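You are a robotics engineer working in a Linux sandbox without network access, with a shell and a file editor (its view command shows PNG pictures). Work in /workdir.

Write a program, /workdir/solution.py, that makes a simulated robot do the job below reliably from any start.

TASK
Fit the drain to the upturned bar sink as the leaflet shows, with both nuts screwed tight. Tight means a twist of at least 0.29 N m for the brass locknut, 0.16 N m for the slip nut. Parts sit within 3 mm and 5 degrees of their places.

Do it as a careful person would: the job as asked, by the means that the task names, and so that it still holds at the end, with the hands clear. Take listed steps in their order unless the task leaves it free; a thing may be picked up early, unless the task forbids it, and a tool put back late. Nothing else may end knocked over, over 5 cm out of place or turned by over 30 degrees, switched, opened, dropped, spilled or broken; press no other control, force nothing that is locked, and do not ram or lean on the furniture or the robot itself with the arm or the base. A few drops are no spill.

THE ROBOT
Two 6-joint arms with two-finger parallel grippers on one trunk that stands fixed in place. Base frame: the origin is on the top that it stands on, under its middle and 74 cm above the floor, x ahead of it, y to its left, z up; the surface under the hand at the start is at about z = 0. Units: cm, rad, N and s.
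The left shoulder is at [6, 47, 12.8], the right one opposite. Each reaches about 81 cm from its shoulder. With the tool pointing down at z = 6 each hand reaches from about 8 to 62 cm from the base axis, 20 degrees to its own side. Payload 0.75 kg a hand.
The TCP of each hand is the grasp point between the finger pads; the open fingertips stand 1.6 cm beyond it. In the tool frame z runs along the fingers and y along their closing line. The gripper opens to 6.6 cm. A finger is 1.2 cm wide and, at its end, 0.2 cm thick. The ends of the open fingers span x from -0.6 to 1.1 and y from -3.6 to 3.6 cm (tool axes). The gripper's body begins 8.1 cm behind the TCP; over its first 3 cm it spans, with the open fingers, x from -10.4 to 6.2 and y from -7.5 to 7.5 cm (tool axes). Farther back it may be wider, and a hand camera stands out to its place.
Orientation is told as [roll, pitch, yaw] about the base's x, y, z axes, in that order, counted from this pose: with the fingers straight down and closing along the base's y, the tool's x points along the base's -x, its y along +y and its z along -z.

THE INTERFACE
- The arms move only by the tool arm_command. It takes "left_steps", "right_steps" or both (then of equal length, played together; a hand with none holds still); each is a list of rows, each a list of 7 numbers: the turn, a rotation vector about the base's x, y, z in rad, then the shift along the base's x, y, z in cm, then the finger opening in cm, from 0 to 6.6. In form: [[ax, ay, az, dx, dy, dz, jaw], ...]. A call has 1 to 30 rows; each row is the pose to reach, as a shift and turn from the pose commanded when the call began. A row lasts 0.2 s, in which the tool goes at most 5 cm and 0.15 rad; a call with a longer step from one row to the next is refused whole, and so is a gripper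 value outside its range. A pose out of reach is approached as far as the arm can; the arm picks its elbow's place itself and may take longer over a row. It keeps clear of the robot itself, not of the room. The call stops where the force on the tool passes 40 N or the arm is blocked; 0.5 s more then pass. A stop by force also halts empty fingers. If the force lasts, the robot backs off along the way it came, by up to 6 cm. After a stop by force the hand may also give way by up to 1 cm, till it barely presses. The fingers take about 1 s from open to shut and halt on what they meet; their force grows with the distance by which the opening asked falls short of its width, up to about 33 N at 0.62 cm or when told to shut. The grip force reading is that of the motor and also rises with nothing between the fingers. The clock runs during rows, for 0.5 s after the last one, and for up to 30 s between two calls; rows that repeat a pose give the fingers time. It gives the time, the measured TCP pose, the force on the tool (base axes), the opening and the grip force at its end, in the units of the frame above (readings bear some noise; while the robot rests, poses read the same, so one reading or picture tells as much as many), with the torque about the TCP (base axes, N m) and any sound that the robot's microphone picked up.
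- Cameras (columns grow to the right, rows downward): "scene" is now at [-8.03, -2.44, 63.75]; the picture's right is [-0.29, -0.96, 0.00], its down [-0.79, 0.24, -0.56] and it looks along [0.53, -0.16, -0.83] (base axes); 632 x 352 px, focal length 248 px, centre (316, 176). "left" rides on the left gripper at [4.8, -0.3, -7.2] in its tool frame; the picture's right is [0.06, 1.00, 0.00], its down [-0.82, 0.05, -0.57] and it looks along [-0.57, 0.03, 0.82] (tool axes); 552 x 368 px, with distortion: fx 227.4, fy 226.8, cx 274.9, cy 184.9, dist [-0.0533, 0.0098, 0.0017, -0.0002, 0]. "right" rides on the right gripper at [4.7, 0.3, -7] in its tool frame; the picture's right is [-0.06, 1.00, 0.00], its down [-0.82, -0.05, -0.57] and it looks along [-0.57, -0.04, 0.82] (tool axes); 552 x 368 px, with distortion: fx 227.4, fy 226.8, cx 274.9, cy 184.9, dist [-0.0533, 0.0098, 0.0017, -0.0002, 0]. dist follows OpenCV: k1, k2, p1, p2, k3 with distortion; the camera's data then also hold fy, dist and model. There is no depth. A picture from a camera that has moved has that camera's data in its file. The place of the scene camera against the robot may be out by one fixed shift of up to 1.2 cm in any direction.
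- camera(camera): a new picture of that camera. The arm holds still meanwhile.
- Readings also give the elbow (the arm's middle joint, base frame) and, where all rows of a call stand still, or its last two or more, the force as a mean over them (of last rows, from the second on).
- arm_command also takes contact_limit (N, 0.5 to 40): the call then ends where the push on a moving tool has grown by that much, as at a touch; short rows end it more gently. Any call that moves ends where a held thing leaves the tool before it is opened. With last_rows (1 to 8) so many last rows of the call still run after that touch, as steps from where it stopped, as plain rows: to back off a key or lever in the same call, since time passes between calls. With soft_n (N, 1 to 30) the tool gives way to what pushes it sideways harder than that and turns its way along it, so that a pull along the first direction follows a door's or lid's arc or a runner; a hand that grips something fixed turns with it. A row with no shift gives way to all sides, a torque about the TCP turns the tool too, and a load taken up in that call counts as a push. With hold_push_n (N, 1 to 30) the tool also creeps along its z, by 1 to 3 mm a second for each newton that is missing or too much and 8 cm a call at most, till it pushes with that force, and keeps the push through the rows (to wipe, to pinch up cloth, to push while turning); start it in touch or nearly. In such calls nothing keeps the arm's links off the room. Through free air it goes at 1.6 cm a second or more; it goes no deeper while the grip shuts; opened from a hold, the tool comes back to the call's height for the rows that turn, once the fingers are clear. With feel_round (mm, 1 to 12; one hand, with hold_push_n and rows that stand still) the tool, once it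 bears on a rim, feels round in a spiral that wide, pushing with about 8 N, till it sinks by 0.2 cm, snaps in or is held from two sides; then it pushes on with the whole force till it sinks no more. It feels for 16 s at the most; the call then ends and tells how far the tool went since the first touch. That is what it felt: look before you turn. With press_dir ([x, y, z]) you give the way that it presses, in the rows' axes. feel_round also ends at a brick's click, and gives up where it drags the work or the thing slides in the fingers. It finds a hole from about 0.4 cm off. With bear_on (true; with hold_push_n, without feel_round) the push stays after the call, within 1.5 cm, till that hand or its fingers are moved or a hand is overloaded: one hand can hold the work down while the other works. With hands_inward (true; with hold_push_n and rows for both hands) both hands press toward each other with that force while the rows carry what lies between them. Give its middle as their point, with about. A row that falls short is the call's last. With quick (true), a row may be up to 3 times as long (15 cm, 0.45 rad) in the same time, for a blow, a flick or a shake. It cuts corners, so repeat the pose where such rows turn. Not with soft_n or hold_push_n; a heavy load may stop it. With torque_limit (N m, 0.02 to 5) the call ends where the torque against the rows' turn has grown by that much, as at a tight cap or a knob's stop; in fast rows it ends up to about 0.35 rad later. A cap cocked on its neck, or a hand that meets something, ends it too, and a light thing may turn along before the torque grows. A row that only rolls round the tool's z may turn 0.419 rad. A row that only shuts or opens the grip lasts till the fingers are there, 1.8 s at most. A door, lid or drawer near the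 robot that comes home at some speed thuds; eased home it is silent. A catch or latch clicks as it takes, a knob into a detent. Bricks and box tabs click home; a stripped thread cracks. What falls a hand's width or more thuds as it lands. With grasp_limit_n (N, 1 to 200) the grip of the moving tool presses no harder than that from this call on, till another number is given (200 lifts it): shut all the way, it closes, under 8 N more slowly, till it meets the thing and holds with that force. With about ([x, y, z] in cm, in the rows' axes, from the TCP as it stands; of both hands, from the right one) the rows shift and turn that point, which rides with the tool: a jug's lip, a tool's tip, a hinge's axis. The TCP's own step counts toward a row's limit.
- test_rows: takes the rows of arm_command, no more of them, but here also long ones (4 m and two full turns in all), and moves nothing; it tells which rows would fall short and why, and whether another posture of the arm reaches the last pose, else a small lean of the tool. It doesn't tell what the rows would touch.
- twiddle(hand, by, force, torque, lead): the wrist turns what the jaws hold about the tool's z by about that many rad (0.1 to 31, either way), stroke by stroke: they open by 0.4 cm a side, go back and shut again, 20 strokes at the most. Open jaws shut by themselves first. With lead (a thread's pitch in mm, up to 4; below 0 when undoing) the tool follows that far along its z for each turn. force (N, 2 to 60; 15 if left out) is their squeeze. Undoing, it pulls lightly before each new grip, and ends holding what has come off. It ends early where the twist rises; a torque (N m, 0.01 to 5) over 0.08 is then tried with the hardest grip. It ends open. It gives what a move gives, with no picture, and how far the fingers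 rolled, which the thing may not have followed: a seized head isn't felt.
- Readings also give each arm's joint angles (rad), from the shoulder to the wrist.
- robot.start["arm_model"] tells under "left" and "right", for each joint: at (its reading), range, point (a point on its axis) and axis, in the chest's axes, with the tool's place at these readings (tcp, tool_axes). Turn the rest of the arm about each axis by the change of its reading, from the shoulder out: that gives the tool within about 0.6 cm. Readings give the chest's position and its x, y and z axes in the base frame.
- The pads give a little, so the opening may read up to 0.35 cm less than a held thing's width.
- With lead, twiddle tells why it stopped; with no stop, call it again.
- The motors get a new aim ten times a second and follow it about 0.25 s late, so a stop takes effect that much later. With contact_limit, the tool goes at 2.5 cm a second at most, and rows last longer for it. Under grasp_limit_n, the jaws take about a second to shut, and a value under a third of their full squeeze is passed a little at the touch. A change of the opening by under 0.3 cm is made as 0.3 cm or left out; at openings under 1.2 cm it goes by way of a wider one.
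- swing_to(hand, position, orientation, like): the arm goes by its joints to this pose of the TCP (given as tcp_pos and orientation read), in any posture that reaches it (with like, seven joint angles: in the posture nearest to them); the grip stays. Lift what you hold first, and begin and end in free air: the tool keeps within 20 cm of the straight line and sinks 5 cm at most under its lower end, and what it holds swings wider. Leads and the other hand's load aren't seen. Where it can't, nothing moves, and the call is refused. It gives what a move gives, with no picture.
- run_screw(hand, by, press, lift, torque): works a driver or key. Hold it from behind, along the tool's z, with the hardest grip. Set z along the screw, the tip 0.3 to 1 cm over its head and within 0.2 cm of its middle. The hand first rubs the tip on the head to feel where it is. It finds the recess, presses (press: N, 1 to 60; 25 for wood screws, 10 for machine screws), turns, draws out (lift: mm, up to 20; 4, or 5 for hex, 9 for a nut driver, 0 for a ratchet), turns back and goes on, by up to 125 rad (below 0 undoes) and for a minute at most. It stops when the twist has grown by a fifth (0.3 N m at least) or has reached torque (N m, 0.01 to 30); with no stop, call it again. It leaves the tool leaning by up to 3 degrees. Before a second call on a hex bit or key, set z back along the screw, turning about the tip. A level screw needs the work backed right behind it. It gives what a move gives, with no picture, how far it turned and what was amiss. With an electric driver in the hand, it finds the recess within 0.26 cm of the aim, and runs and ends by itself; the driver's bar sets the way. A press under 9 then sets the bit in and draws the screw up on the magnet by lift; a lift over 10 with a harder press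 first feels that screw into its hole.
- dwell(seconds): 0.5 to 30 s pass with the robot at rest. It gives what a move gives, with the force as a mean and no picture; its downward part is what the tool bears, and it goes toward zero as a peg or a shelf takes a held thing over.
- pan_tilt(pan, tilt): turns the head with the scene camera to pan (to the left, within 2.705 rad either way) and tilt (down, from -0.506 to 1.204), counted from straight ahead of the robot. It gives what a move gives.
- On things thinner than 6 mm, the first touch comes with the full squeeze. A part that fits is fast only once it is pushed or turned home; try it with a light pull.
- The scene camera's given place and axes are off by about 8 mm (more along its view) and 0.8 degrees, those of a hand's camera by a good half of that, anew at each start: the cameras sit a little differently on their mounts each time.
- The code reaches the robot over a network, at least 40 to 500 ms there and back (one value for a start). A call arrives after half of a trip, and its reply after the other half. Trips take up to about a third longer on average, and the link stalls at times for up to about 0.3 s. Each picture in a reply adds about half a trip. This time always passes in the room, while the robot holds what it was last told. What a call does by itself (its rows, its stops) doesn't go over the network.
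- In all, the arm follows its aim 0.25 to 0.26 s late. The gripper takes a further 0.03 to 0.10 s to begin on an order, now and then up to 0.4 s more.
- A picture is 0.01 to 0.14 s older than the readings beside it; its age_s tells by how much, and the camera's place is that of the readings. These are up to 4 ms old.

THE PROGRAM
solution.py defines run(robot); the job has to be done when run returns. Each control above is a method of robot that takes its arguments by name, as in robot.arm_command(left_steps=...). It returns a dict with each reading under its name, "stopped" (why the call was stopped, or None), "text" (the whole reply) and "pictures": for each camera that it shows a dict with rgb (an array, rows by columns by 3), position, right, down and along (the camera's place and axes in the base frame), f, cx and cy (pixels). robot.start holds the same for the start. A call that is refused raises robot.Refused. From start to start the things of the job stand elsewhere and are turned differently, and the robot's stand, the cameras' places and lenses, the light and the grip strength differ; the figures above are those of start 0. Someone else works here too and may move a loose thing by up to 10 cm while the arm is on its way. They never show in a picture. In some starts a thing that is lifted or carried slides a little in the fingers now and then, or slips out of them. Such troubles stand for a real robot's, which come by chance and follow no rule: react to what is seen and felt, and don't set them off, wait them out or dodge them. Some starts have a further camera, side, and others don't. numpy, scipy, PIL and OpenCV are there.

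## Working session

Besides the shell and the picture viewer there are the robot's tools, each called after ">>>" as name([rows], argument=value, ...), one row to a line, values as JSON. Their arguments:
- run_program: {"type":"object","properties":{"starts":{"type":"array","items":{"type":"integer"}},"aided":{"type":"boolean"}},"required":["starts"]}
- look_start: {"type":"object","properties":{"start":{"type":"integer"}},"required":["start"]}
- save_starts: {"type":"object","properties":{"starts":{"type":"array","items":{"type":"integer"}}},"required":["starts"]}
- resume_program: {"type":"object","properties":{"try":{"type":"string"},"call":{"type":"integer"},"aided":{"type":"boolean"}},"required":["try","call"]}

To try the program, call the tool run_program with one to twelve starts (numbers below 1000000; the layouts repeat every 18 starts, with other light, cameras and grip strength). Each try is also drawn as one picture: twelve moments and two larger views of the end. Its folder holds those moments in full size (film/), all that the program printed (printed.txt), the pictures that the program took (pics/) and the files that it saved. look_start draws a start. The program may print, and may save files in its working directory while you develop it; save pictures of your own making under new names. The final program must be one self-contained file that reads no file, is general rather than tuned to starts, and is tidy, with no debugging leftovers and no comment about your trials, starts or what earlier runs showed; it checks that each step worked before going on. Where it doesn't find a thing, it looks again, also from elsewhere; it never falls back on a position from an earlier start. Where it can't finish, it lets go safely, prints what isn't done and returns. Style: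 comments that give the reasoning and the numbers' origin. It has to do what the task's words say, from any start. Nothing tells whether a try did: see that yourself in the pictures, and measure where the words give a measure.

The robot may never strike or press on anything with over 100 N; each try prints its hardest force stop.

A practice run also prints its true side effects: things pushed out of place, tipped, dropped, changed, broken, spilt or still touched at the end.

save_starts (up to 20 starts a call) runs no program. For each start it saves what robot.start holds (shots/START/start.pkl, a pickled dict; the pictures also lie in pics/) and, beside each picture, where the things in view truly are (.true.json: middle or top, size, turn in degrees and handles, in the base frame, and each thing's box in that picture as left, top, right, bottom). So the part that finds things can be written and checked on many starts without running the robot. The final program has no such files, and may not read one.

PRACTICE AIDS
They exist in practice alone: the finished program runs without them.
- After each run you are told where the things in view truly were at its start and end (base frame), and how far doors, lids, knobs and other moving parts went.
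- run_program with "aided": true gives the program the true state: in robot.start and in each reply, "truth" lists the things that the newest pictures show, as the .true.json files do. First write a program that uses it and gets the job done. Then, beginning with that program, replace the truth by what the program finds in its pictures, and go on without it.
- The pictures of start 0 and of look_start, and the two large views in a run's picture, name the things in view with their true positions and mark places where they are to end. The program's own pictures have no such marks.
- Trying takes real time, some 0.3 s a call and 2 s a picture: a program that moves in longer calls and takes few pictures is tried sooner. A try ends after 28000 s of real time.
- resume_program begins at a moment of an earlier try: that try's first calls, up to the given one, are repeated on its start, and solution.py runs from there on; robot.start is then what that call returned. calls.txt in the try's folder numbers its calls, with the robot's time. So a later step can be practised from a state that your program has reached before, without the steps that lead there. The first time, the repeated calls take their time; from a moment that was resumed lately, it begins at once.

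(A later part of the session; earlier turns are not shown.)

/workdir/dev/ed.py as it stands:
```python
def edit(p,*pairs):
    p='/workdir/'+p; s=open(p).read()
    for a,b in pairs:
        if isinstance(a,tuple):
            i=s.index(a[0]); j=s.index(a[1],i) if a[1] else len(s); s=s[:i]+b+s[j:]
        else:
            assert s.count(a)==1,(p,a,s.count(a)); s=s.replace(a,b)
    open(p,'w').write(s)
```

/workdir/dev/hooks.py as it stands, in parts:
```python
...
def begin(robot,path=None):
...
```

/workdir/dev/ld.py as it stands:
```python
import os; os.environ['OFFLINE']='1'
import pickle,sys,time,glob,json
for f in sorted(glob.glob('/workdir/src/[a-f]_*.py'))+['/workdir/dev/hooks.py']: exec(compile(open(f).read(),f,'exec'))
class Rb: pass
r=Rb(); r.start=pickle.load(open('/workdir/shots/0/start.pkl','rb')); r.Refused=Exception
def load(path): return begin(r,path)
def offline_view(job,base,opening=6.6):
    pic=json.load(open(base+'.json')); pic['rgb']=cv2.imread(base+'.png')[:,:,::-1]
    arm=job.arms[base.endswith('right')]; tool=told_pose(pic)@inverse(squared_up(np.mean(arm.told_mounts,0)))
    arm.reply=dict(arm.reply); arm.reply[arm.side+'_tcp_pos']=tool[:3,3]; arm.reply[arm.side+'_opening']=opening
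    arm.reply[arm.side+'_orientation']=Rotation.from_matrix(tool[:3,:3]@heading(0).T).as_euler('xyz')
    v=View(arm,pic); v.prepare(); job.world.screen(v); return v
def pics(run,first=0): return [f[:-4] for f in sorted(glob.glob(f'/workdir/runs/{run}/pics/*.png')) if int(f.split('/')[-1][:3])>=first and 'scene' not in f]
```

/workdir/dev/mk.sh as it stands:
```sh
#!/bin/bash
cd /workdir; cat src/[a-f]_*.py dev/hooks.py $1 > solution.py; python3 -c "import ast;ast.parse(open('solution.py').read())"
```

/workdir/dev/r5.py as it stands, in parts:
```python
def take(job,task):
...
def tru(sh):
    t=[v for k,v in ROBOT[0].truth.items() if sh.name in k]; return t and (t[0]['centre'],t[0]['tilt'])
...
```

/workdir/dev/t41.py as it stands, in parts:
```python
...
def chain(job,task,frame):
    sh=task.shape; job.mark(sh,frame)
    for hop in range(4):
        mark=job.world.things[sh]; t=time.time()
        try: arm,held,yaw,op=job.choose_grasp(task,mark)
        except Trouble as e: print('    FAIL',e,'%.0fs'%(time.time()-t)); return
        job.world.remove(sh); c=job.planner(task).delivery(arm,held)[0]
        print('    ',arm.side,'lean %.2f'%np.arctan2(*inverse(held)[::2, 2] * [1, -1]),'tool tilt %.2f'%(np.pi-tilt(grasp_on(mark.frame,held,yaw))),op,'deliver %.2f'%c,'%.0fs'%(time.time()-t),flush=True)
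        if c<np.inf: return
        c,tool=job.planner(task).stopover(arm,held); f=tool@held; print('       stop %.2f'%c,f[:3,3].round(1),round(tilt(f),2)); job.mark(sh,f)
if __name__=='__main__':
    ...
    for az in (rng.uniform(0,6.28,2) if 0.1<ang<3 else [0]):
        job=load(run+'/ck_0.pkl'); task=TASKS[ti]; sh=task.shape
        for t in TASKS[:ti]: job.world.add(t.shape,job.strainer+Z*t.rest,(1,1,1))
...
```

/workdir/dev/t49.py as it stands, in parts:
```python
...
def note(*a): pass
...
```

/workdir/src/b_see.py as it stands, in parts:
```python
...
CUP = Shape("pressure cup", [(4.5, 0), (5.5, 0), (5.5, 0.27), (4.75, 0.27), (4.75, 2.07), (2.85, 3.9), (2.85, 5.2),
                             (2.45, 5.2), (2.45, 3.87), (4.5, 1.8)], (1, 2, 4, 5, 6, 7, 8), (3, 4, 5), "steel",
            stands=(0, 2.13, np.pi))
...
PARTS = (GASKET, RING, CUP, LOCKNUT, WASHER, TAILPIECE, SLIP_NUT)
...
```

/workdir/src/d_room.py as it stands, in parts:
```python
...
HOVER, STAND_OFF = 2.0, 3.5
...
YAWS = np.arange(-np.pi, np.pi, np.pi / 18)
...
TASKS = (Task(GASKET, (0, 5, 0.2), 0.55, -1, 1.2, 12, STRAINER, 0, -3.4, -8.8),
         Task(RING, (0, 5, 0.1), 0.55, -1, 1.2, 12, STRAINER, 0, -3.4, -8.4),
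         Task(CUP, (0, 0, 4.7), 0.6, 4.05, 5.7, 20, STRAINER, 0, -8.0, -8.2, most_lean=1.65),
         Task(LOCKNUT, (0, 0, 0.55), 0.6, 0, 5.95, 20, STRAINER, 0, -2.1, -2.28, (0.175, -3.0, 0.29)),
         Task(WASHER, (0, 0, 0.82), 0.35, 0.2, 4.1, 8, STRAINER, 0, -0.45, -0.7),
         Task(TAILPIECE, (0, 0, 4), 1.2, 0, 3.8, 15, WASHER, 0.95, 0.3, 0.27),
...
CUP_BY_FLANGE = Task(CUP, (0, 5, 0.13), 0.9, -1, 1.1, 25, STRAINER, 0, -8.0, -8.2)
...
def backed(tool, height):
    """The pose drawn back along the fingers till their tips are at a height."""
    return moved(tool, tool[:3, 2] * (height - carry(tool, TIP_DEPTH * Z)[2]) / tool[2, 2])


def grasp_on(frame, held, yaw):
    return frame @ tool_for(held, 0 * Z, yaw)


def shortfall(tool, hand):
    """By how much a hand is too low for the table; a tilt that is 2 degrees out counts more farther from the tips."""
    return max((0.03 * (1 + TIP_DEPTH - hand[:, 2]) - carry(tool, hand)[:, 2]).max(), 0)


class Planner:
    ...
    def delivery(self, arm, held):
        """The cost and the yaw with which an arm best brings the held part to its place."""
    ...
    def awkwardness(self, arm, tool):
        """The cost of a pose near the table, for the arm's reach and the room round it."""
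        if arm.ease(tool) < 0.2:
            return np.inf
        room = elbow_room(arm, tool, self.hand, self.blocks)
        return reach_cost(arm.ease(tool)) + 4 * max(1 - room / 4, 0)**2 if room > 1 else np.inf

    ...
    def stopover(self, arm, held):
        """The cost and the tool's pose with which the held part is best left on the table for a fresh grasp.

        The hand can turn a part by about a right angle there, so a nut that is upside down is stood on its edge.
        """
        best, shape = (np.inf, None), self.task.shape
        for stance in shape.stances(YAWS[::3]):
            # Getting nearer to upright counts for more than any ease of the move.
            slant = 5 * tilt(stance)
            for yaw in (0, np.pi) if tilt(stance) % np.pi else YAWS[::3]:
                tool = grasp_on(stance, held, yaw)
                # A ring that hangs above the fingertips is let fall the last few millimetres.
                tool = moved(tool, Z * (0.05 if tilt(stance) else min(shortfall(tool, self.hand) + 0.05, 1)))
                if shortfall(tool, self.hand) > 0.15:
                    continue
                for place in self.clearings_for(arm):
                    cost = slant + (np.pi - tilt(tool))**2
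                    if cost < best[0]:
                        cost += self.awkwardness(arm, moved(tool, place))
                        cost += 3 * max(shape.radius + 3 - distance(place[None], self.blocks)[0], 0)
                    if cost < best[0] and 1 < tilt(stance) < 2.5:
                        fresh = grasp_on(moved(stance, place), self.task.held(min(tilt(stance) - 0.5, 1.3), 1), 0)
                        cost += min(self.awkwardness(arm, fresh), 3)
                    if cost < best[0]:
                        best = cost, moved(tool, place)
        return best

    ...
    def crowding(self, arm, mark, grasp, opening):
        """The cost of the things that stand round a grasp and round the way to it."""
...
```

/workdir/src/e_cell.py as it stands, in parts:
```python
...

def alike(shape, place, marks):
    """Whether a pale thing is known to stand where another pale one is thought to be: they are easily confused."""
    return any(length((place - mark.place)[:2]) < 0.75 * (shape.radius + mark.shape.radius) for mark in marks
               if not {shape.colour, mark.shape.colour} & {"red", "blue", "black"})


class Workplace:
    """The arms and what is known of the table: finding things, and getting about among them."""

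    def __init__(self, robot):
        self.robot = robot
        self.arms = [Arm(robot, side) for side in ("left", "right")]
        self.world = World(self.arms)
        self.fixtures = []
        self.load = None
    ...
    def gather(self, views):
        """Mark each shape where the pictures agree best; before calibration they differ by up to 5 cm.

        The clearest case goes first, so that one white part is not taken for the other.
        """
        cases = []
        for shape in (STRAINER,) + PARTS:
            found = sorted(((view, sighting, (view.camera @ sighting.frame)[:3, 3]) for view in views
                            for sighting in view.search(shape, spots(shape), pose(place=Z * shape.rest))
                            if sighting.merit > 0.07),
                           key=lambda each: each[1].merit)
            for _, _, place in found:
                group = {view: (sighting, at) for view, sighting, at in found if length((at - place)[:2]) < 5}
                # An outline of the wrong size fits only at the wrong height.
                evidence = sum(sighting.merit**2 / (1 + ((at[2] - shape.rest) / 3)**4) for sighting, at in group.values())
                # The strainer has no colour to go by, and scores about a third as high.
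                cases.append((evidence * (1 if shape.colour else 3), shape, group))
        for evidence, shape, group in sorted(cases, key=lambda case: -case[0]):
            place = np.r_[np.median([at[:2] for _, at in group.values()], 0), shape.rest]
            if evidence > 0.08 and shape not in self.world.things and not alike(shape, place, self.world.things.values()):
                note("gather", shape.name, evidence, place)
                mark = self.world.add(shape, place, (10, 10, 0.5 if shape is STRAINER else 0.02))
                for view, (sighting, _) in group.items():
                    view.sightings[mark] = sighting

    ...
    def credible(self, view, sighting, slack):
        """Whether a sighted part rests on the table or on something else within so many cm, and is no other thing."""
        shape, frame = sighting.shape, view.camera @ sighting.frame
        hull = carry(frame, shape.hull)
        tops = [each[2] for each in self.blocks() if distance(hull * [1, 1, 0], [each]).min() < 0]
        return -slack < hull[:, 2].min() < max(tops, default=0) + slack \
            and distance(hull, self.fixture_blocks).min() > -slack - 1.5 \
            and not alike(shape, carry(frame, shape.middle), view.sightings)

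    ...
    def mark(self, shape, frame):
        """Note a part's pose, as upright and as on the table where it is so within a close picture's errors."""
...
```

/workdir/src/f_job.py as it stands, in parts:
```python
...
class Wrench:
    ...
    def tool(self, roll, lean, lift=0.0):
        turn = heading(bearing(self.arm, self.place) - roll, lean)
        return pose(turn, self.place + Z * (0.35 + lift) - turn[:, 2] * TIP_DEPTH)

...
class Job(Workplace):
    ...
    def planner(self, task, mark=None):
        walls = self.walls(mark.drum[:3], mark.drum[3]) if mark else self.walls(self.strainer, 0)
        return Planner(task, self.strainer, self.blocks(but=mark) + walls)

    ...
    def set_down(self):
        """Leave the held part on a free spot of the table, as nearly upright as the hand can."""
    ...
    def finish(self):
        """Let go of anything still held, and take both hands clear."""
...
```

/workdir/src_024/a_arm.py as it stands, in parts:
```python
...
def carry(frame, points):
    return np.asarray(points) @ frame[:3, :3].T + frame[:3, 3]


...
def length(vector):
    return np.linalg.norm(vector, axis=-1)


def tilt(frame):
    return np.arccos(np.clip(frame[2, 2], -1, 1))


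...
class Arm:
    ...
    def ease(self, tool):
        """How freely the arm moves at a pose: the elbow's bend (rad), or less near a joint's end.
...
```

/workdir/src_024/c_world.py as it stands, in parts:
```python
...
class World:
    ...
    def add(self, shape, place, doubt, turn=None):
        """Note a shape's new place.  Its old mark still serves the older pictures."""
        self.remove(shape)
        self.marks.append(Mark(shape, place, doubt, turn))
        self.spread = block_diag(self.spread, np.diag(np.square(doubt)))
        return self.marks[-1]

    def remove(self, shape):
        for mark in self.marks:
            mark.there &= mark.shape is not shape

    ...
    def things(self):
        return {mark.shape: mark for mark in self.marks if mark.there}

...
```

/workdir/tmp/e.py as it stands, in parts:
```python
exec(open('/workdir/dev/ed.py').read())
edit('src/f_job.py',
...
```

```bash
cd /workdir; python3 - <<'E'
exec(open('/workdir/dev/ed.py').read())
edit('src/e_cell.py',
(('def alike','class Workplace'),'''def taken(shape, place, marks):
    """Whether one of these things is known to stand where a shape is thought to be."""
    return any(length((place - mark.place)[:2]) < 0.75 * (shape.radius + mark.shape.radius) for mark in marks)


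'''),
('not alike(shape, place, self.world.things.values())','not taken(shape, place, self.world.things.values())'),
('''        return -slack < hull[:, 2].min()''','''        # One part may well lie on another; it is only the pale ones that are easily confused.
        alike = [mark for mark in view.sightings if not {shape.colour, mark.shape.colour} & {"red", "blue", "black"}]
        return -slack < hull[:, 2].min()'''),
('not alike(shape, carry(frame, shape.middle), view.sightings)','not taken(shape, carry(frame, shape.middle), alike)'))
s=open('dev/t41.py').read()
s=s.replace("        mark=job.world.things[sh]; t=time.time()\n","        mark=job.world.things[sh]; t=time.time(); task=CUP_BY_FLANGE if sh is CUP and tilt(mark.frame)>2.6 else TASKS[PARTS.index(sh)]\n").replace("load(run+'/ck_0.pkl')","load('off/ck_024_start%d.pkl'%run)").replace("f=tool@held; print('       stop %.2f'%c,f[:3,3].round(1),round(tilt(f),2))","f=tool@held; print('       stop %.2f'%c,f[:3,3].round(1),round(tilt(f),2),'tool %.2f'%(np.pi-tilt(tool)))")
open('dev/t41.py','w').write(s)
E
grep -h -B8 "FAILED.*no way" runs/024_*/log.txt | grep -E "plan|FAILED|held|stopover" | cut -c1-200
export OMP_NUM_THREADS=1 OPENBLAS_NUM_THREADS=1
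(timeout 560 python3 dev/t41.py 1 "[(114,2,(30,-30),np.pi),(124,2,(12,-18),np.pi),(121,2,(44,-12),np.pi),(120,2,(30,-30),2.13)]" > tmp/a.txt 2>&1 &  timeout 560 python3 dev/t41.py 2 "[(117,6,(30,30),np.pi),(123,6,(14,20),np.pi),(115,3,(14,-15),1.57),(121,5,(20,-30),1.59),(120,5,(20,-30),np.pi)]" > tmp/b.txt 2>&1; wait); cat tmp/a.txt tmp/b.txt
```

```text
  [c412 1538s] plan slip nut [34.415 42.174  0.333] left 0.4 -0.0 6.6 0.103
  [c429 1575s] held [ 0.041  0.004 -0.016  0.009 -0.002] 0.833
  [c429 1575s] stopover inf [22.   20.    0.05] 0.0 0.398
  [c429 1575s] FAILED slip nut Trouble('there is no way to set the slip nut down')
  [c462 2323s] plan slip nut [40.331 51.088 -0.002] left 0.3 0.873 6.6 0.0
  [c472 2355s] held [ 0.132  0.034  0.065  0.003 -0.002] 0.844
  [c472 2355s] stopover inf [14.   16.    0.05] 0.0 0.298
  [c472 2355s] FAILED slip nut Trouble('there is no way to set the slip nut down')
  [c283 1050s] plan sealing washer [ 29.833 -36.754  -0.   ] right 0.1 -1.571 5.5 0.0
  [c295 1085s] held [ 0.149 -0.025 -0.092 -0.005  0.001] 0.907
  [c295 1085s] stopover inf [ 30.   -26.     0.05] 0.0 0.101
  [c295 1085s] FAILED sealing washer Trouble('there is no way to set the sealing washer down')
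  [c156 629s] plan slip nut [22.511 49.397 -0.001] left -0.2 0.175 6.6 0.0
  [c163 649s] held [ 0.136  0.005 -0.045 -0.002 -0.006] 0.909
  [c163 649s] stopover inf [30.   24.    0.05] 0.0 0.206
  [c163 649s] FAILED slip nut Trouble('there is no way to set the slip nut down')
114 pressure cup (30, -30) 3.141592653589793 0 sink [28. -0. 20.]
     right lean 2.90 tool tilt 0.24 2.5 deliver inf 3s
       stop 11.24 [ 34.5 -30.    5.2] 2.13 tool 0.77
     right lean -1.30 tool tilt 0.85 6.6 deliver 0.89 0s
124 pressure cup (12, -18) 3.141592653589793 0 sink [32.  0. 20.]
     right lean -2.90 tool tilt 0.24 2.5 deliver inf 6s
       stop 11.24 [ 40.2 -44.8   5.2] 2.13 tool 0.77
     right lean 1.40 tool tilt 0.73 6.6 deliver inf 1s
       stop 1.96 [ 32.  -54.    0.6] 0.0 tool 1.40
     right lean 0.30 tool tilt 0.30 6.6 deliver 0.05 1s
121 pressure cup (44, -12) 3.141592653589793 0 sink [22.  5. 20.]
     right lean 2.90 tool tilt 0.24 2.5 deliver inf 5s
       stop 11.24 [ 35.2 -35.8   5.2] 2.13 tool 0.77
     right lean -1.60 tool tilt 0.53 6.6 deliver inf 1s
       stop 10.93 [ 35.2 -35.8   5.2] 2.13 tool 0.53
     right lean -1.60 tool tilt 0.53 6.6 deliver inf 1s
       stop 10.93 [ 35.2 -35.8   5.2] 2.13 tool 0.53
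     right lean -1.60 tool tilt 0.53 6.6 deliver inf 1s
       stop 10.93 [ 35.2 -35.8   5.2] 2.13 tool 0.53
120 pressure cup (30, -30) 2.13 3.21 sink [28. -5. 20.]
     right lean -1.30 tool tilt 0.89 6.6 deliver 0.89 2s
120 pressure cup (30, -30) 2.13 5.97 sink [28. -5. 20.]
     right lean 1.30 tool tilt 0.85 6.6 deliver 0.46 1s
117 slip nut (30, 30) 3.141592653589793 0 sink [28.  0. 20.]
    FAIL no hand can take the slip nut where it lies 3s
123 slip nut (14, 20) 3.141592653589793 0 sink [33.  5. 20.]
     left lean 2.60 tool tilt 0.54 6.6 deliver inf 2s
       stop 8.91 [11.3 25.6  2.6] 1.57 tool 1.03
     left lean 1.20 tool tilt 0.37 6.6 deliver 0.06 1s
115 locknut (14, -15) 1.57 1.64 sink [27. 10. 20.]
    FAIL no hand can take the locknut where it lies 5s
115 locknut (14, -15) 1.57 1.87 sink [27. 10. 20.]
    FAIL no hand can take the locknut where it lies 5s
121 tailpiece (20, -30) 1.59 5.11 sink [22.  5. 20.]
     right lean 1.20 tool tilt 0.39 5.199999999999999 deliver 0.06 1s
121 tailpiece (20, -30) 1.59 0.58 sink [22.  5. 20.]
     right lean 1.20 tool tilt 0.39 5.199999999999999 deliver 0.06 1s
120 tailpiece (20, -30) 3.141592653589793 0 sink [28. -5. 20.]
     right lean 2.60 tool tilt 0.54 5.199999999999999 deliver inf 2s
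       stop 8.97 [ 35.4 -52.    2.1] 1.59 tool 1.01
     right lean 1.20 tool tilt 0.39 5.199999999999999 deliver 0.06 0s
```

```bash
cd /workdir; cat > dev/t50.py <<'E'
__name__='m'
exec(open('/workdir/dev/t41.py').read())
job=load('off/ck_024_start121.pkl'); task=TASKS[2]; sh=CUP
for t in TASKS[:2]: job.world.add(t.shape,job.strainer+Z*t.rest,(1,1,1))
print({s.name:m.place.round(0) for s,m in job.world.things.items()})
job.world.remove(sh); arm=job.arms[1]; held=CUP_BY_FLANGE.held(2.9,1)
for side in (1,-1):
  held=CUP_BY_FLANGE.held(2.9,side)
  c,tool=job.planner(CUP_BY_FLANGE).stopover(arm,held); f=tool@held; job.mark(sh,f); mark=job.world.things[sh]; p=job.planner(task,mark); print(f[:3,3],f[:3,2])
  for lean in (1.2,1.3,1.4,1.5,1.6,-1.2,-1.3,-1.4,-1.5,-1.6):
    h=task.held(lean,1)
    for yaw in YAWS:
        g=grasp_on(mark.frame,h,yaw)
        if shortfall(g,p.hand)<0.8 and tilt(g)>np.pi-1.25: print(lean,round(yaw,2),'short %.2f ease %.2f crowd %.2f deliv %.2f stop %.2f'%(shortfall(g,p.hand),arm.ease(g),p.crowding(arm,mark,g,6.6),p.delivery(arm,h)[0],p.stopover(arm,h)[0]))
  job.world.remove(sh)
for run in (117,115):
    job=load('off/ck_024_start%d.pkl'%run); print({s.name:m.place.round(0) for s,m in job.world.things.items()})
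E
python3 dev/t50.py
```

```text
{'tailpiece': array([ 36., -14.,   0.]), 'pressure cup': array([ 30., -32.,  -0.]), 'sealing washer': array([ 18., -23.,   0.]), 'strainer': array([22.,  5., 20.]), 'slip nut': array([20., 51.,  0.]), 'locknut': array([  7., -31.,   0.]), 'rubber gasket': array([22.,  5., 11.]), 'friction ring': array([22.,  5., 12.])}
[ 35.242 -35.849   5.225] [-0.424 -0.734 -0.531]
1.3 -0.35 short 0.74 ease 0.82 crowd inf deliv 0.46 stop 1.69
1.3 -0.17 short 0.02 ease 0.92 crowd inf deliv 0.46 stop 1.69
1.3 -0.0 short 0.00 ease 1.00 crowd inf deliv 0.46 stop 1.69
1.3 0.17 short 0.02 ease 0.87 crowd inf deliv 0.46 stop 1.69
1.3 0.35 short 0.74 ease 0.61 crowd inf deliv 0.46 stop 1.69
1.4 -0.52 short 0.30 ease 0.79 crowd inf deliv inf stop 1.96
1.4 -0.35 short 0.00 ease 0.88 crowd inf deliv inf stop 1.96
1.4 -0.17 short 0.00 ease 0.97 crowd inf deliv inf stop 1.96
1.4 -0.0 short 0.00 ease 1.00 crowd inf deliv inf stop 1.96
1.4 0.17 short 0.00 ease 0.75 crowd inf deliv inf stop 1.96
1.4 0.35 short 0.00 ease 0.57 crowd inf deliv inf stop 1.96
1.4 0.52 short 0.30 ease 0.46 crowd inf deliv inf stop 1.96
1.5 -0.7 short 0.19 ease 0.77 crowd inf deliv inf stop 11.05
1.5 -0.52 short 0.00 ease 0.84 crowd inf deliv inf stop 11.05
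1.5 -0.35 short 0.00 ease 0.92 crowd inf deliv inf stop 11.05
1.5 -0.17 short 0.00 ease 1.00 crowd inf deliv inf stop 11.05
1.5 -0.0 short 0.00 ease 0.90 crowd inf deliv inf stop 11.05
1.5 0.17 short 0.00 ease 0.60 crowd 4.13 deliv inf stop 11.05
1.5 0.35 short 0.00 ease 0.30 crowd inf deliv inf stop 11.05
1.5 0.52 short 0.00 ease -0.06 crowd inf deliv inf stop 11.05
1.5 0.7 short 0.19 ease 0.46 crowd inf deliv inf stop 11.05
1.6 -0.87 short 0.45 ease 0.79 crowd inf deliv inf stop 10.93
1.6 -0.7 short 0.14 ease 0.83 crowd inf deliv inf stop 10.93
1.6 -0.52 short 0.00 ease 0.89 crowd inf deliv inf stop 10.93
1.6 -0.35 short 0.00 ease 0.95 crowd inf deliv inf stop 10.93
1.6 -0.17 short 0.00 ease 1.01 crowd inf deliv inf stop 10.93
1.6 -0.0 short 0.00 ease 0.84 crowd 5.00 deliv inf stop 10.93
1.6 0.17 short 0.00 ease 0.50 crowd 0.07 deliv inf stop 10.93
1.6 0.35 short 0.00 ease 0.11 crowd inf deliv inf stop 10.93
1.6 0.52 short 0.00 ease 0.14 crowd inf deliv inf stop 10.93
1.6 0.7 short 0.14 ease 0.61 crowd inf deliv inf stop 10.93
1.6 0.87 short 0.45 ease 0.61 crowd inf deliv inf stop 10.93
-1.2 -3.14 short 0.00 ease 0.95 crowd inf deliv 0.49 stop 11.51
-1.2 -2.97 short 0.00 ease 0.53 crowd inf deliv 0.49 stop 11.51
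-1.2 -2.79 short 0.00 ease -0.14 crowd inf deliv 0.49 stop 11.51
-1.2 -2.62 short 0.00 ease 0.35 crowd inf deliv 0.49 stop 11.51
-1.2 2.62 short 0.00 ease 0.66 crowd inf deliv 0.49 stop 11.51
-1.2 2.79 short 0.00 ease 0.76 crowd inf deliv 0.49 stop 11.51
-1.2 2.97 short 0.00 ease 0.86 crowd inf deliv 0.49 stop 11.51
-1.3 -3.14 short 0.00 ease 1.01 crowd inf deliv 0.78 stop 11.34
-1.3 -2.97 short 0.00 ease 0.88 crowd inf deliv 0.78 stop 11.34
-1.3 -2.79 short 0.00 ease 0.01 crowd inf deliv 0.78 stop 11.34
-1.3 -2.62 short 0.00 ease 0.39 crowd inf deliv 0.78 stop 11.34
-1.3 -2.44 short 0.31 ease -0.17 crowd inf deliv 0.78 stop 11.34
-1.3 2.44 short 0.31 ease 0.65 crowd inf deliv 0.78 stop 11.34
-1.3 2.62 short 0.00 ease 0.73 crowd inf deliv 0.78 stop 11.34
-1.3 2.79 short 0.00 ease 0.83 crowd inf deliv 0.78 stop 11.34
-1.3 2.97 short 0.00 ease 0.93 crowd inf deliv 0.78 stop 11.34
-1.4 -3.14 short 0.00 ease 1.00 crowd inf deliv inf stop 11.18
-1.4 -2.97 short 0.00 ease 0.74 crowd 8.87 deliv inf stop 11.18
-1.4 -2.79 short 0.00 ease 0.43 crowd inf deliv inf stop 11.18
-1.4 -2.62 short 0.00 ease 0.48 crowd inf deliv inf stop 11.18
-1.4 -2.44 short 0.28 ease 0.35 crowd inf deliv inf stop 11.18
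-1.4 2.44 short 0.28 ease 0.72 crowd inf deliv inf stop 11.18
-1.4 2.62 short 0.00 ease 0.80 crowd inf deliv inf stop 11.18
-1.4 2.79 short 0.00 ease 0.89 crowd inf deliv inf stop 11.18
-1.4 2.97 short 0.00 ease 0.98 crowd inf deliv inf stop 11.18
-1.5 -3.14 short 0.00 ease 0.90 crowd inf deliv inf stop 11.05
-1.5 -2.97 short 0.00 ease 0.59 crowd 0.68 deliv inf stop 11.05
-1.5 -2.79 short 0.00 ease 0.28 crowd inf deliv inf stop 11.05
-1.5 -2.62 short 0.00 ease -0.29 crowd inf deliv inf stop 11.05
-1.5 -2.44 short 0.24 ease 0.49 crowd inf deliv inf stop 11.05
-1.5 -2.27 short 0.55 ease 0.48 crowd inf deliv inf stop 11.05
-1.5 2.27 short 0.55 ease 0.73 crowd inf deliv inf stop 11.05
-1.5 2.44 short 0.24 ease 0.78 crowd inf deliv inf stop 11.05
-1.5 2.62 short 0.00 ease 0.85 crowd inf deliv inf stop 11.05
-1.5 2.79 short 0.00 ease 0.93 crowd inf deliv inf stop 11.05
-1.5 2.97 short 0.00 ease 1.00 crowd inf deliv inf stop 11.05
-1.6 -3.14 short 0.00 ease 0.84 crowd 0.04 deliv inf stop 10.93
-1.6 -2.97 short 0.00 ease 0.50 crowd 0.01 deliv inf stop 10.93
-1.6 -2.79 short 0.00 ease 0.10 crowd 1.30 deliv inf stop 10.93
-1.6 -2.62 short 0.00 ease 0.14 crowd inf deliv inf stop 10.93
-1.6 -2.44 short 0.19 ease 0.64 crowd inf deliv inf stop 10.93
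-1.6 -2.27 short 0.51 ease 0.64 crowd inf deliv inf stop 10.93
-1.6 2.27 short 0.51 ease 0.80 crowd inf deliv inf stop 10.93
-1.6 2.44 short 0.19 ease 0.84 crowd inf deliv inf stop 10.93
-1.6 2.62 short 0.00 ease 0.90 crowd inf deliv inf stop 10.93
-1.6 2.79 short 0.00 ease 0.96 crowd inf deliv inf stop 10.93
-1.6 2.97 short 0.00 ease 1.01 crowd inf deliv inf stop 10.93
[ 34.    -35.516   5.225] [-0.    -0.848 -0.531]
1.3 -0.35 short 0.74 ease 0.77 crowd inf deliv 0.46 stop 1.69
1.3 -0.17 short 0.02 ease 0.79 crowd inf deliv 0.46 stop 1.69
1.3 -0.0 short 0.00 ease 0.83 crowd inf deliv 0.46 stop 1.69
1.3 0.17 short 0.02 ease 0.88 crowd inf deliv 0.46 stop 1.69
1.3 0.35 short 0.74 ease 0.91 crowd inf deliv 0.46 stop 1.69
1.4 -0.52 short 0.30 ease 0.83 crowd inf deliv inf stop 1.96
1.4 -0.35 short 0.00 ease 0.84 crowd inf deliv inf stop 1.96
1.4 -0.17 short 0.00 ease 0.86 crowd inf deliv inf stop 1.96
1.4 -0.0 short 0.00 ease 0.90 crowd inf deliv inf stop 1.96
1.4 0.17 short 0.00 ease 0.95 crowd inf deliv inf stop 1.96
1.4 0.35 short 0.00 ease 0.99 crowd inf deliv inf stop 1.96
1.4 0.52 short 0.30 ease 1.00 crowd inf deliv inf stop 1.96
1.5 -0.7 short 0.19 ease 0.92 crowd inf deliv inf stop 11.05
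1.5 -0.52 short 0.00 ease 0.89 crowd inf deliv inf stop 11.05
1.5 -0.35 short 0.00 ease 0.89 crowd inf deliv inf stop 11.05
1.5 -0.17 short 0.00 ease 0.91 crowd inf deliv inf stop 11.05
1.5 -0.0 short 0.00 ease 0.95 crowd inf deliv inf stop 11.05
1.5 0.17 short 0.00 ease 0.99 crowd inf deliv inf stop 11.05
1.5 0.35 short 0.00 ease 0.96 crowd inf deliv inf stop 11.05
1.5 0.52 short 0.00 ease 0.85 crowd inf deliv inf stop 11.05
1.5 0.7 short 0.19 ease 0.68 crowd inf deliv inf stop 11.05
1.6 -0.87 short 0.45 ease 1.03 crowd inf deliv inf stop 10.93
1.6 -0.7 short 0.14 ease 0.98 crowd inf deliv inf stop 10.93
1.6 -0.52 short 0.00 ease 0.95 crowd inf deliv inf stop 10.93
1.6 -0.35 short 0.00 ease 0.94 crowd inf deliv inf stop 10.93
1.6 -0.17 short 0.00 ease 0.96 crowd inf deliv inf stop 10.93
1.6 -0.0 short 0.00 ease 0.98 crowd inf deliv inf stop 10.93
1.6 0.17 short 0.00 ease 1.01 crowd inf deliv inf stop 10.93
1.6 0.35 short 0.00 ease 0.80 crowd inf deliv inf stop 10.93
1.6 0.52 short 0.00 ease 0.63 crowd inf deliv inf stop 10.93
1.6 0.7 short 0.14 ease 0.64 crowd inf deliv inf stop 10.93
1.6 0.87 short 0.45 ease 0.43 crowd inf deliv inf stop 10.93
-1.2 -3.14 short 0.00 ease 0.77 crowd inf deliv 0.49 stop 11.51
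-1.2 -2.97 short 0.00 ease 0.80 crowd inf deliv 0.49 stop 11.51
-1.2 -2.79 short 0.00 ease 0.19 crowd inf deliv 0.49 stop 11.51
-1.2 -2.62 short 0.00 ease 0.09 crowd inf deliv 0.49 stop 11.51
-1.2 2.62 short 0.00 ease 0.71 crowd inf deliv 0.49 stop 11.51
-1.2 2.79 short 0.00 ease 0.71 crowd inf deliv 0.49 stop 11.51
-1.2 2.97 short 0.00 ease 0.73 crowd inf deliv 0.49 stop 11.51
-1.3 -3.14 short 0.00 ease 0.85 crowd inf deliv 0.78 stop 11.34
-1.3 -2.97 short 0.00 ease 0.89 crowd inf deliv 0.78 stop 11.34
-1.3 -2.79 short 0.00 ease 0.41 crowd inf deliv 0.78 stop 11.34
-1.3 -2.62 short 0.00 ease -0.10 crowd inf deliv 0.78 stop 11.34
-1.3 -2.44 short 0.31 ease 0.76 crowd inf deliv 0.78 stop 11.34
-1.3 2.44 short 0.31 ease 0.79 crowd inf deliv 0.78 stop 11.34
-1.3 2.62 short 0.00 ease 0.78 crowd inf deliv 0.78 stop 11.34
-1.3 2.79 short 0.00 ease 0.78 crowd inf deliv 0.78 stop 11.34
-1.3 2.97 short 0.00 ease 0.81 crowd inf deliv 0.78 stop 11.34
-1.4 -3.14 short 0.00 ease 0.91 crowd inf deliv inf stop 11.18
-1.4 -2.97 short 0.00 ease 0.96 crowd inf deliv inf stop 11.18
-1.4 -2.79 short 0.00 ease 0.70 crowd inf deliv inf stop 11.18
-1.4 -2.62 short 0.00 ease -0.13 crowd inf deliv inf stop 11.18
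-1.4 -2.44 short 0.28 ease 0.65 crowd inf deliv inf stop 11.18
-1.4 2.44 short 0.28 ease 0.86 crowd inf deliv inf stop 11.18
-1.4 2.62 short 0.00 ease 0.84 crowd inf deliv inf stop 11.18
-1.4 2.79 short 0.00 ease 0.85 crowd inf deliv inf stop 11.18
-1.4 2.97 short 0.00 ease 0.87 crowd inf deliv inf stop 11.18
-1.5 -3.14 short 0.00 ease 0.96 crowd inf deliv inf stop 11.05
-1.5 -2.97 short 0.00 ease 1.00 crowd inf deliv inf stop 11.05
-1.5 -2.79 short 0.00 ease 0.95 crowd inf deliv inf stop 11.05
-1.5 -2.62 short 0.00 ease 0.16 crowd inf deliv inf stop 11.05
-1.5 -2.44 short 0.24 ease 0.53 crowd inf deliv inf stop 11.05
-1.5 -2.27 short 0.55 ease 0.43 crowd inf deliv inf stop 11.05
-1.5 2.27 short 0.55 ease 0.97 crowd inf deliv inf stop 11.05
-1.5 2.44 short 0.24 ease 0.93 crowd inf deliv inf stop 11.05
-1.5 2.62 short 0.00 ease 0.90 crowd inf deliv inf stop 11.05
-1.5 2.79 short 0.00 ease 0.90 crowd inf deliv inf stop 11.05
-1.5 2.97 short 0.00 ease 0.92 crowd inf deliv inf stop 11.05
-1.6 -3.14 short 0.00 ease 0.99 crowd 7.23 deliv inf stop 10.93
-1.6 -2.97 short 0.00 ease 1.01 crowd 6.30 deliv inf stop 10.93
-1.6 -2.79 short 0.00 ease 0.79 crowd 3.89 deliv inf stop 10.93
-1.6 -2.62 short 0.00 ease 0.55 crowd 1.49 deliv inf stop 10.93
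-1.6 -2.44 short 0.19 ease 0.46 crowd inf deliv inf stop 10.93
-1.6 -2.27 short 0.51 ease 0.44 crowd inf deliv inf stop 10.93
-1.6 2.27 short 0.51 ease 1.02 crowd inf deliv inf stop 10.93
-1.6 2.44 short 0.19 ease 0.99 crowd inf deliv inf stop 10.93
-1.6 2.62 short 0.00 ease 0.96 crowd 0.30 deliv inf stop 10.93
-1.6 2.79 short 0.00 ease 0.95 crowd 1.13 deliv inf stop 10.93
-1.6 2.97 short 0.00 ease 0.96 crowd 6.30 deliv inf stop 10.93
{'friction ring': array([37., 28.,  2.]), 'tailpiece': array([ 24., -39.,  -0.]), 'slip nut': array([22., 42.,  0.]), 'pressure cup': array([52., -9., -0.]), 'strainer': array([28.,  0., 20.]), 'rubber gasket': array([22., 28.,  2.]), 'sealing washer': array([ 33., -25.,   0.]), 'locknut': array([  3., -12.,   0.])}
{'friction ring': array([37., 37.,  2.]), 'sealing washer': array([47.,  2.,  0.]), 'rubber gasket': array([22., 37.,  2.]), 'pressure cup': array([ 30., -21.,  -0.]), 'strainer': array([27., 10., 20.]), 'slip nut': array([36., 58., -0.]), 'tailpiece': array([ 17., -13.,   0.]), 'locknut': array([  9., -25.,  -0.])}
```

```bash
cd /workdir; python3 - <<'E'
exec(open('/workdir/dev/ed.py').read())
edit('src/d_room.py',
('''                        cost += min(self.awkwardness(arm, fresh), 3)
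''','''                        way = (fresh, backed(fresh, 2 * shape.radius + STAND_OFF))
                        cost += min(sum(self.awkwardness(arm, each) for each in way), 3)
'''))
E
export OMP_NUM_THREADS=1 OPENBLAS_NUM_THREADS=1
python3 dev/t41.py 1 "[(121,2,(44,-12),np.pi),(124,2,(12,-18),np.pi),(117,6,(18,50),np.pi)]"
grep -A1 -H "DROP pressure cup.*18[0-9])\|DROP pressure cup.*17[0-9])\|DROP slip nut.*1[78][0-9])" runs/024_*/log.txt | cut -c1-220; ls dev/r*.py; cat dev/r3.py | head -30
```

```text
121 pressure cup (44, -12) 3.141592653589793 0 sink [22.  5. 20.]
     right lean 2.90 tool tilt 0.24 2.5 deliver inf 7s
       stop 11.24 [ 30.8 -25.8   5.2] 2.13 tool 0.77
     right lean 1.30 tool tilt 0.83 6.6 deliver 0.46 0s
124 pressure cup (12, -18) 3.141592653589793 0 sink [32.  0. 20.]
     right lean -2.90 tool tilt 0.24 2.5 deliver inf 7s
       stop 11.24 [ 36.8 -48.2   5.2] 2.13 tool 0.77
     right lean 1.30 tool tilt 0.83 6.6 deliver 0.46 0s
117 slip nut (18, 50) 3.141592653589793 0 sink [28.  0. 20.]
     left lean 2.60 tool tilt 0.54 6.6 deliver inf 1s
       stop 8.97 [34.4 42.7  2.6] 1.57 tool 1.03
     left lean 1.20 tool tilt 0.37 6.6 deliver 0.06 0s
runs/024_start114/log.txt:  [c566 2173s] DROP pressure cup 15 from [33. -8. 23.] true ([24.3, -28.1, 2.6], 180) seen (array([ 24.2, -28.6,   2.7]), 179) sink [28. -0. 20.]
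runs/024_start114/log.txt-  [c566 2173s] CHECKPOINT d11
--
runs/024_start117/log.txt:  [c478 1795s] DROP slip nut 7 from [34. 44. 23.] true ([26.8, 42.2, 0.8], 180) seen (array([26.9, 42.2,  0.9]), 180) sink [28. -0. 20.]
runs/024_start117/log.txt-  [c478 1795s] CHECKPOINT d11
--
runs/024_start118/log.txt:  [c288 996s] DROP slip nut 13 from [44. 25. 27.] true ([50.2, 26.9, 2.4], 39) seen (array([50. , 27.1,  2.2]), 174) sink [32.  0. 20.]
runs/024_start118/log.txt-  [c288 996s] CHECKPOINT d6
--
runs/024_start123/log.txt:  [c368 1303s] DROP slip nut 11 from [19. 11. 26.] true ([11.2, 15.7, 0.8], 180) seen (array([11.8, 15.4,  0.8]), 180) sink [33.  5. 20.]
runs/024_start123/log.txt-  [c368 1303s] CHECKPOINT d8
--
runs/024_start124/log.txt:  [c163 952s] DROP pressure cup 7 from [ 47. -11.  22.] true ([67.6, -18.1, 2.6], 180) seen (array([ 67.2, -18.2,   2.6]), 180) sink [32.  0. 20.]
runs/024_start124/log.txt-  [c163 952s] CHECKPOINT d2
--
runs/024_start125/log.txt:  [c587 2529s] DROP pressure cup 15 from [ 29. -11.  23.] true ([41.1, -56.5, 2.6], 180) seen (array([ 40.7, -56.3,   2.6]), 179) sink [27. -5. 20.]
runs/024_start125/log.txt-  [c587 2530s] CHECKPOINT d11
dev/r1.py
dev/r2.py
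dev/r3.py
dev/r4.py
dev/r5.py
def truth(job,arm,names):
    job.look(arm,learn=False)
    for n in names: note('TRUTH',ROBOT[0].truth.get(n))
def drop(job,task,shift,height):
    persist(job.pick,task); L=job.load; arm=L.arm
    tool=moved(arm.tool,L.origin[:3,3]+shift+Z*height-L.frame[:3,3]); arm.nudge(tool); arm.settle(tool,goes=2)
    arm.set_jaw(task.opening+0.0); job.lose(); arm.go(moved(arm.tool,Z*6)); job.look(arm,learn=False); note('DROPPED',task.shape.name,shift,height)
def knock(job,shape,az):
    m=job.world.things[shape]; arm=min(job.arms,key=lambda a: length(a.shoulder-m.place)); way=spin(Z*az)@X
    t=pose(heading(bearing(arm,m.place),0.1),m.place-way*4+Z*8.3); arm.jaw=0.0
    job.travel(arm,moved(t,Z*5)); arm.go(t,stride=1.5); arm.go(moved(t,way*6.5),stride=1.0); arm.go(moved(t,way*6.5+Z*8)); arm.jaw=OPEN
    job.last_seen[shape]=m.place.copy(); job.world.remove(shape); job.robot.dwell(seconds=4); note('KNOCKED')
def run(robot):
    job=begin(robot); rng=np.random.default_rng(int(abs(robot.start['left_tcp_pos'][0])*1000))
    job.prepare(); report(job); save(job,'0')
    try:
        knock(job,TAILPIECE,rng.uniform(0,6.28)); persist(job.hunt,TAILPIECE,job.last_seen[TAILPIECE])
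        drop(job,TASKS[0],np.array([rng.uniform(-1,1),rng.choice([-1,1])*2.5,0]),3)
        drop(job,TASKS[1],np.array([rng.uniform(-1,1),rng.uniform(-1,1),0]),4)
        drop(job,TASKS[4],np.array([rng.uniform(-1,1),rng.uniform(-1,1),0]),4)
    except Trouble as t: note('SABOTAGE FAILED',t)
    job.picks.clear(); save(job,'sab')
    work(job)
```

```bash
cd /workdir; python3 - <<'E'
C=[(114,566,11,2),(125,587,11,2),(124,163,2,2),(117,478,11,6),(123,368,8,6)]
T={}
for s,c,d,k in C:
    t=[float(l.split()[1]) for l in open(f'runs/024_start{s}/calls.txt') if l.split()[0]==str(c)][0]; T[t]=(f'024_start{s}/ck_d{d}.pkl',k)
r5=open('dev/r5.py').read()
open('dev/r6.py','w').write(r5[:r5.index('def run')]+f'''CASES={T}
def run(robot):
    path,k=CASES[min(CASES,key=lambda t:abs(t-robot.start['t']))]
    job=begin(robot,path); task=TASKS[k]
    try:
        take(job,task); note('RETAKEN',tru(task.shape),np.degrees(tilt(job.load.frame)))
        job.set_down()
    except Trouble as t: note('FAILED',t)
    job.finish()
''')
print(T)
E
dev/mk.sh dev/r6.py
```

```text
{1408.1: ('024_start114/ck_d11.pkl', 2), 1660.8: ('024_start125/ck_d11.pkl', 2), 489.3: ('024_start124/ck_d2.pkl', 2), 1118.0: ('024_start117/ck_d11.pkl', 6), 776.9: ('024_start123/ck_d8.pkl', 6)}
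```

>>> resume_program(try="024_start124", call=163, aided=true)

```text
start 124: the program ran to its end; ended at 1345 s after 160 calls; force stops 0; side effects: none; picture: runs/025_start124/film.png
truly, at the start (base frame, cm): rubber gasket middle [27.0, 27.5, 1.8], turned -90.0 degrees; friction ring middle [42.0, 27.5, 1.7], turned -90.0 degrees; pressure cup middle [54.0, -4.3, 2.6], turned -156.0 degrees; sealing washer middle [48.0, -26.3, 0.8], turned 101.0 degrees; flanged tailpiece middle [57.3, -20.0, 4.0], turned 80.0 degrees; brass locknut middle [11.7, -23.8, 0.6], turned -34.0 degrees; slip nut middle [27.6, 49.6, 0.8], turned -68.0 degrees; drain leaflet middle [60.6, 35.5, 13.3], turned -93.0 degrees
truly, at the end (base frame, cm): rubber gasket middle [27.0, 27.5, 1.8], turned -90.0 degrees; friction ring middle [42.0, 27.5, 1.7], turned -90.0 degrees; pressure cup middle [36.6, -37.7, 3.8], turned 16.0 degrees; sealing washer middle [48.0, -26.3, 0.8], turned 101.0 degrees; flanged tailpiece middle [48.7, -7.5, 1.9], turned 4.0 degrees; brass locknut middle [11.7, -23.8, 0.6], turned -34.0 degrees; slip nut middle [27.6, 49.6, 0.8], turned -68.0 degrees; drain leaflet middle [65.9, 35.8, 13.3], turned -90.0 degrees
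Going at it again: set down for a better grasp.
Going at it again: the pressure cup is not where it was.
```

>>> resume_program(try="024_start114", call=566, aided=true)

```text
start 114: the program ran to its end; ended at 1508 s after 39 calls; force stops 1, the hardest at 42 N; side effects: drain cup was dropped, not set down; drain locknut was dropped, not set down; picture: runs/026_start114/film.png
truly, at the start (base frame, cm): rubber gasket middle [22.0, 27.5, 1.8], turned -90.0 degrees; friction ring middle [37.0, 27.5, 1.7], turned -90.0 degrees; pressure cup middle [50.2, -13.3, 2.6], turned -147.0 degrees; sealing washer middle [17.3, -23.2, 0.8], turned 18.0 degrees; flanged tailpiece middle [41.2, -39.1, 4.0], turned -134.0 degrees; brass locknut middle [8.4, -31.2, 0.6], turned -169.0 degrees; slip nut middle [32.4, 40.9, 0.8], turned -170.0 degrees; drain leaflet middle [55.8, 27.9, 13.3], turned -86.0 degrees
truly, at the end (base frame, cm): rubber gasket middle [32.7, 35.2, 1.1], turned -87.0 degrees; friction ring middle [33.2, 20.9, 1.8], turned -45.0 degrees; pressure cup middle [17.8, -27.6, 2.6], turned 94.0 degrees; sealing washer middle [29.5, -46.5, 0.8], turned 71.0 degrees; flanged tailpiece middle [44.2, -36.7, 2.0], turned 17.0 degrees; brass locknut middle [31.8, -23.5, 0.6], turned 117.0 degrees; slip nut middle [33.1, 42.8, 1.1], turned 114.0 degrees; drain leaflet middle [57.4, 26.9, 13.3], turned -80.0 degrees
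Going at it again: set down for a better grasp.
```

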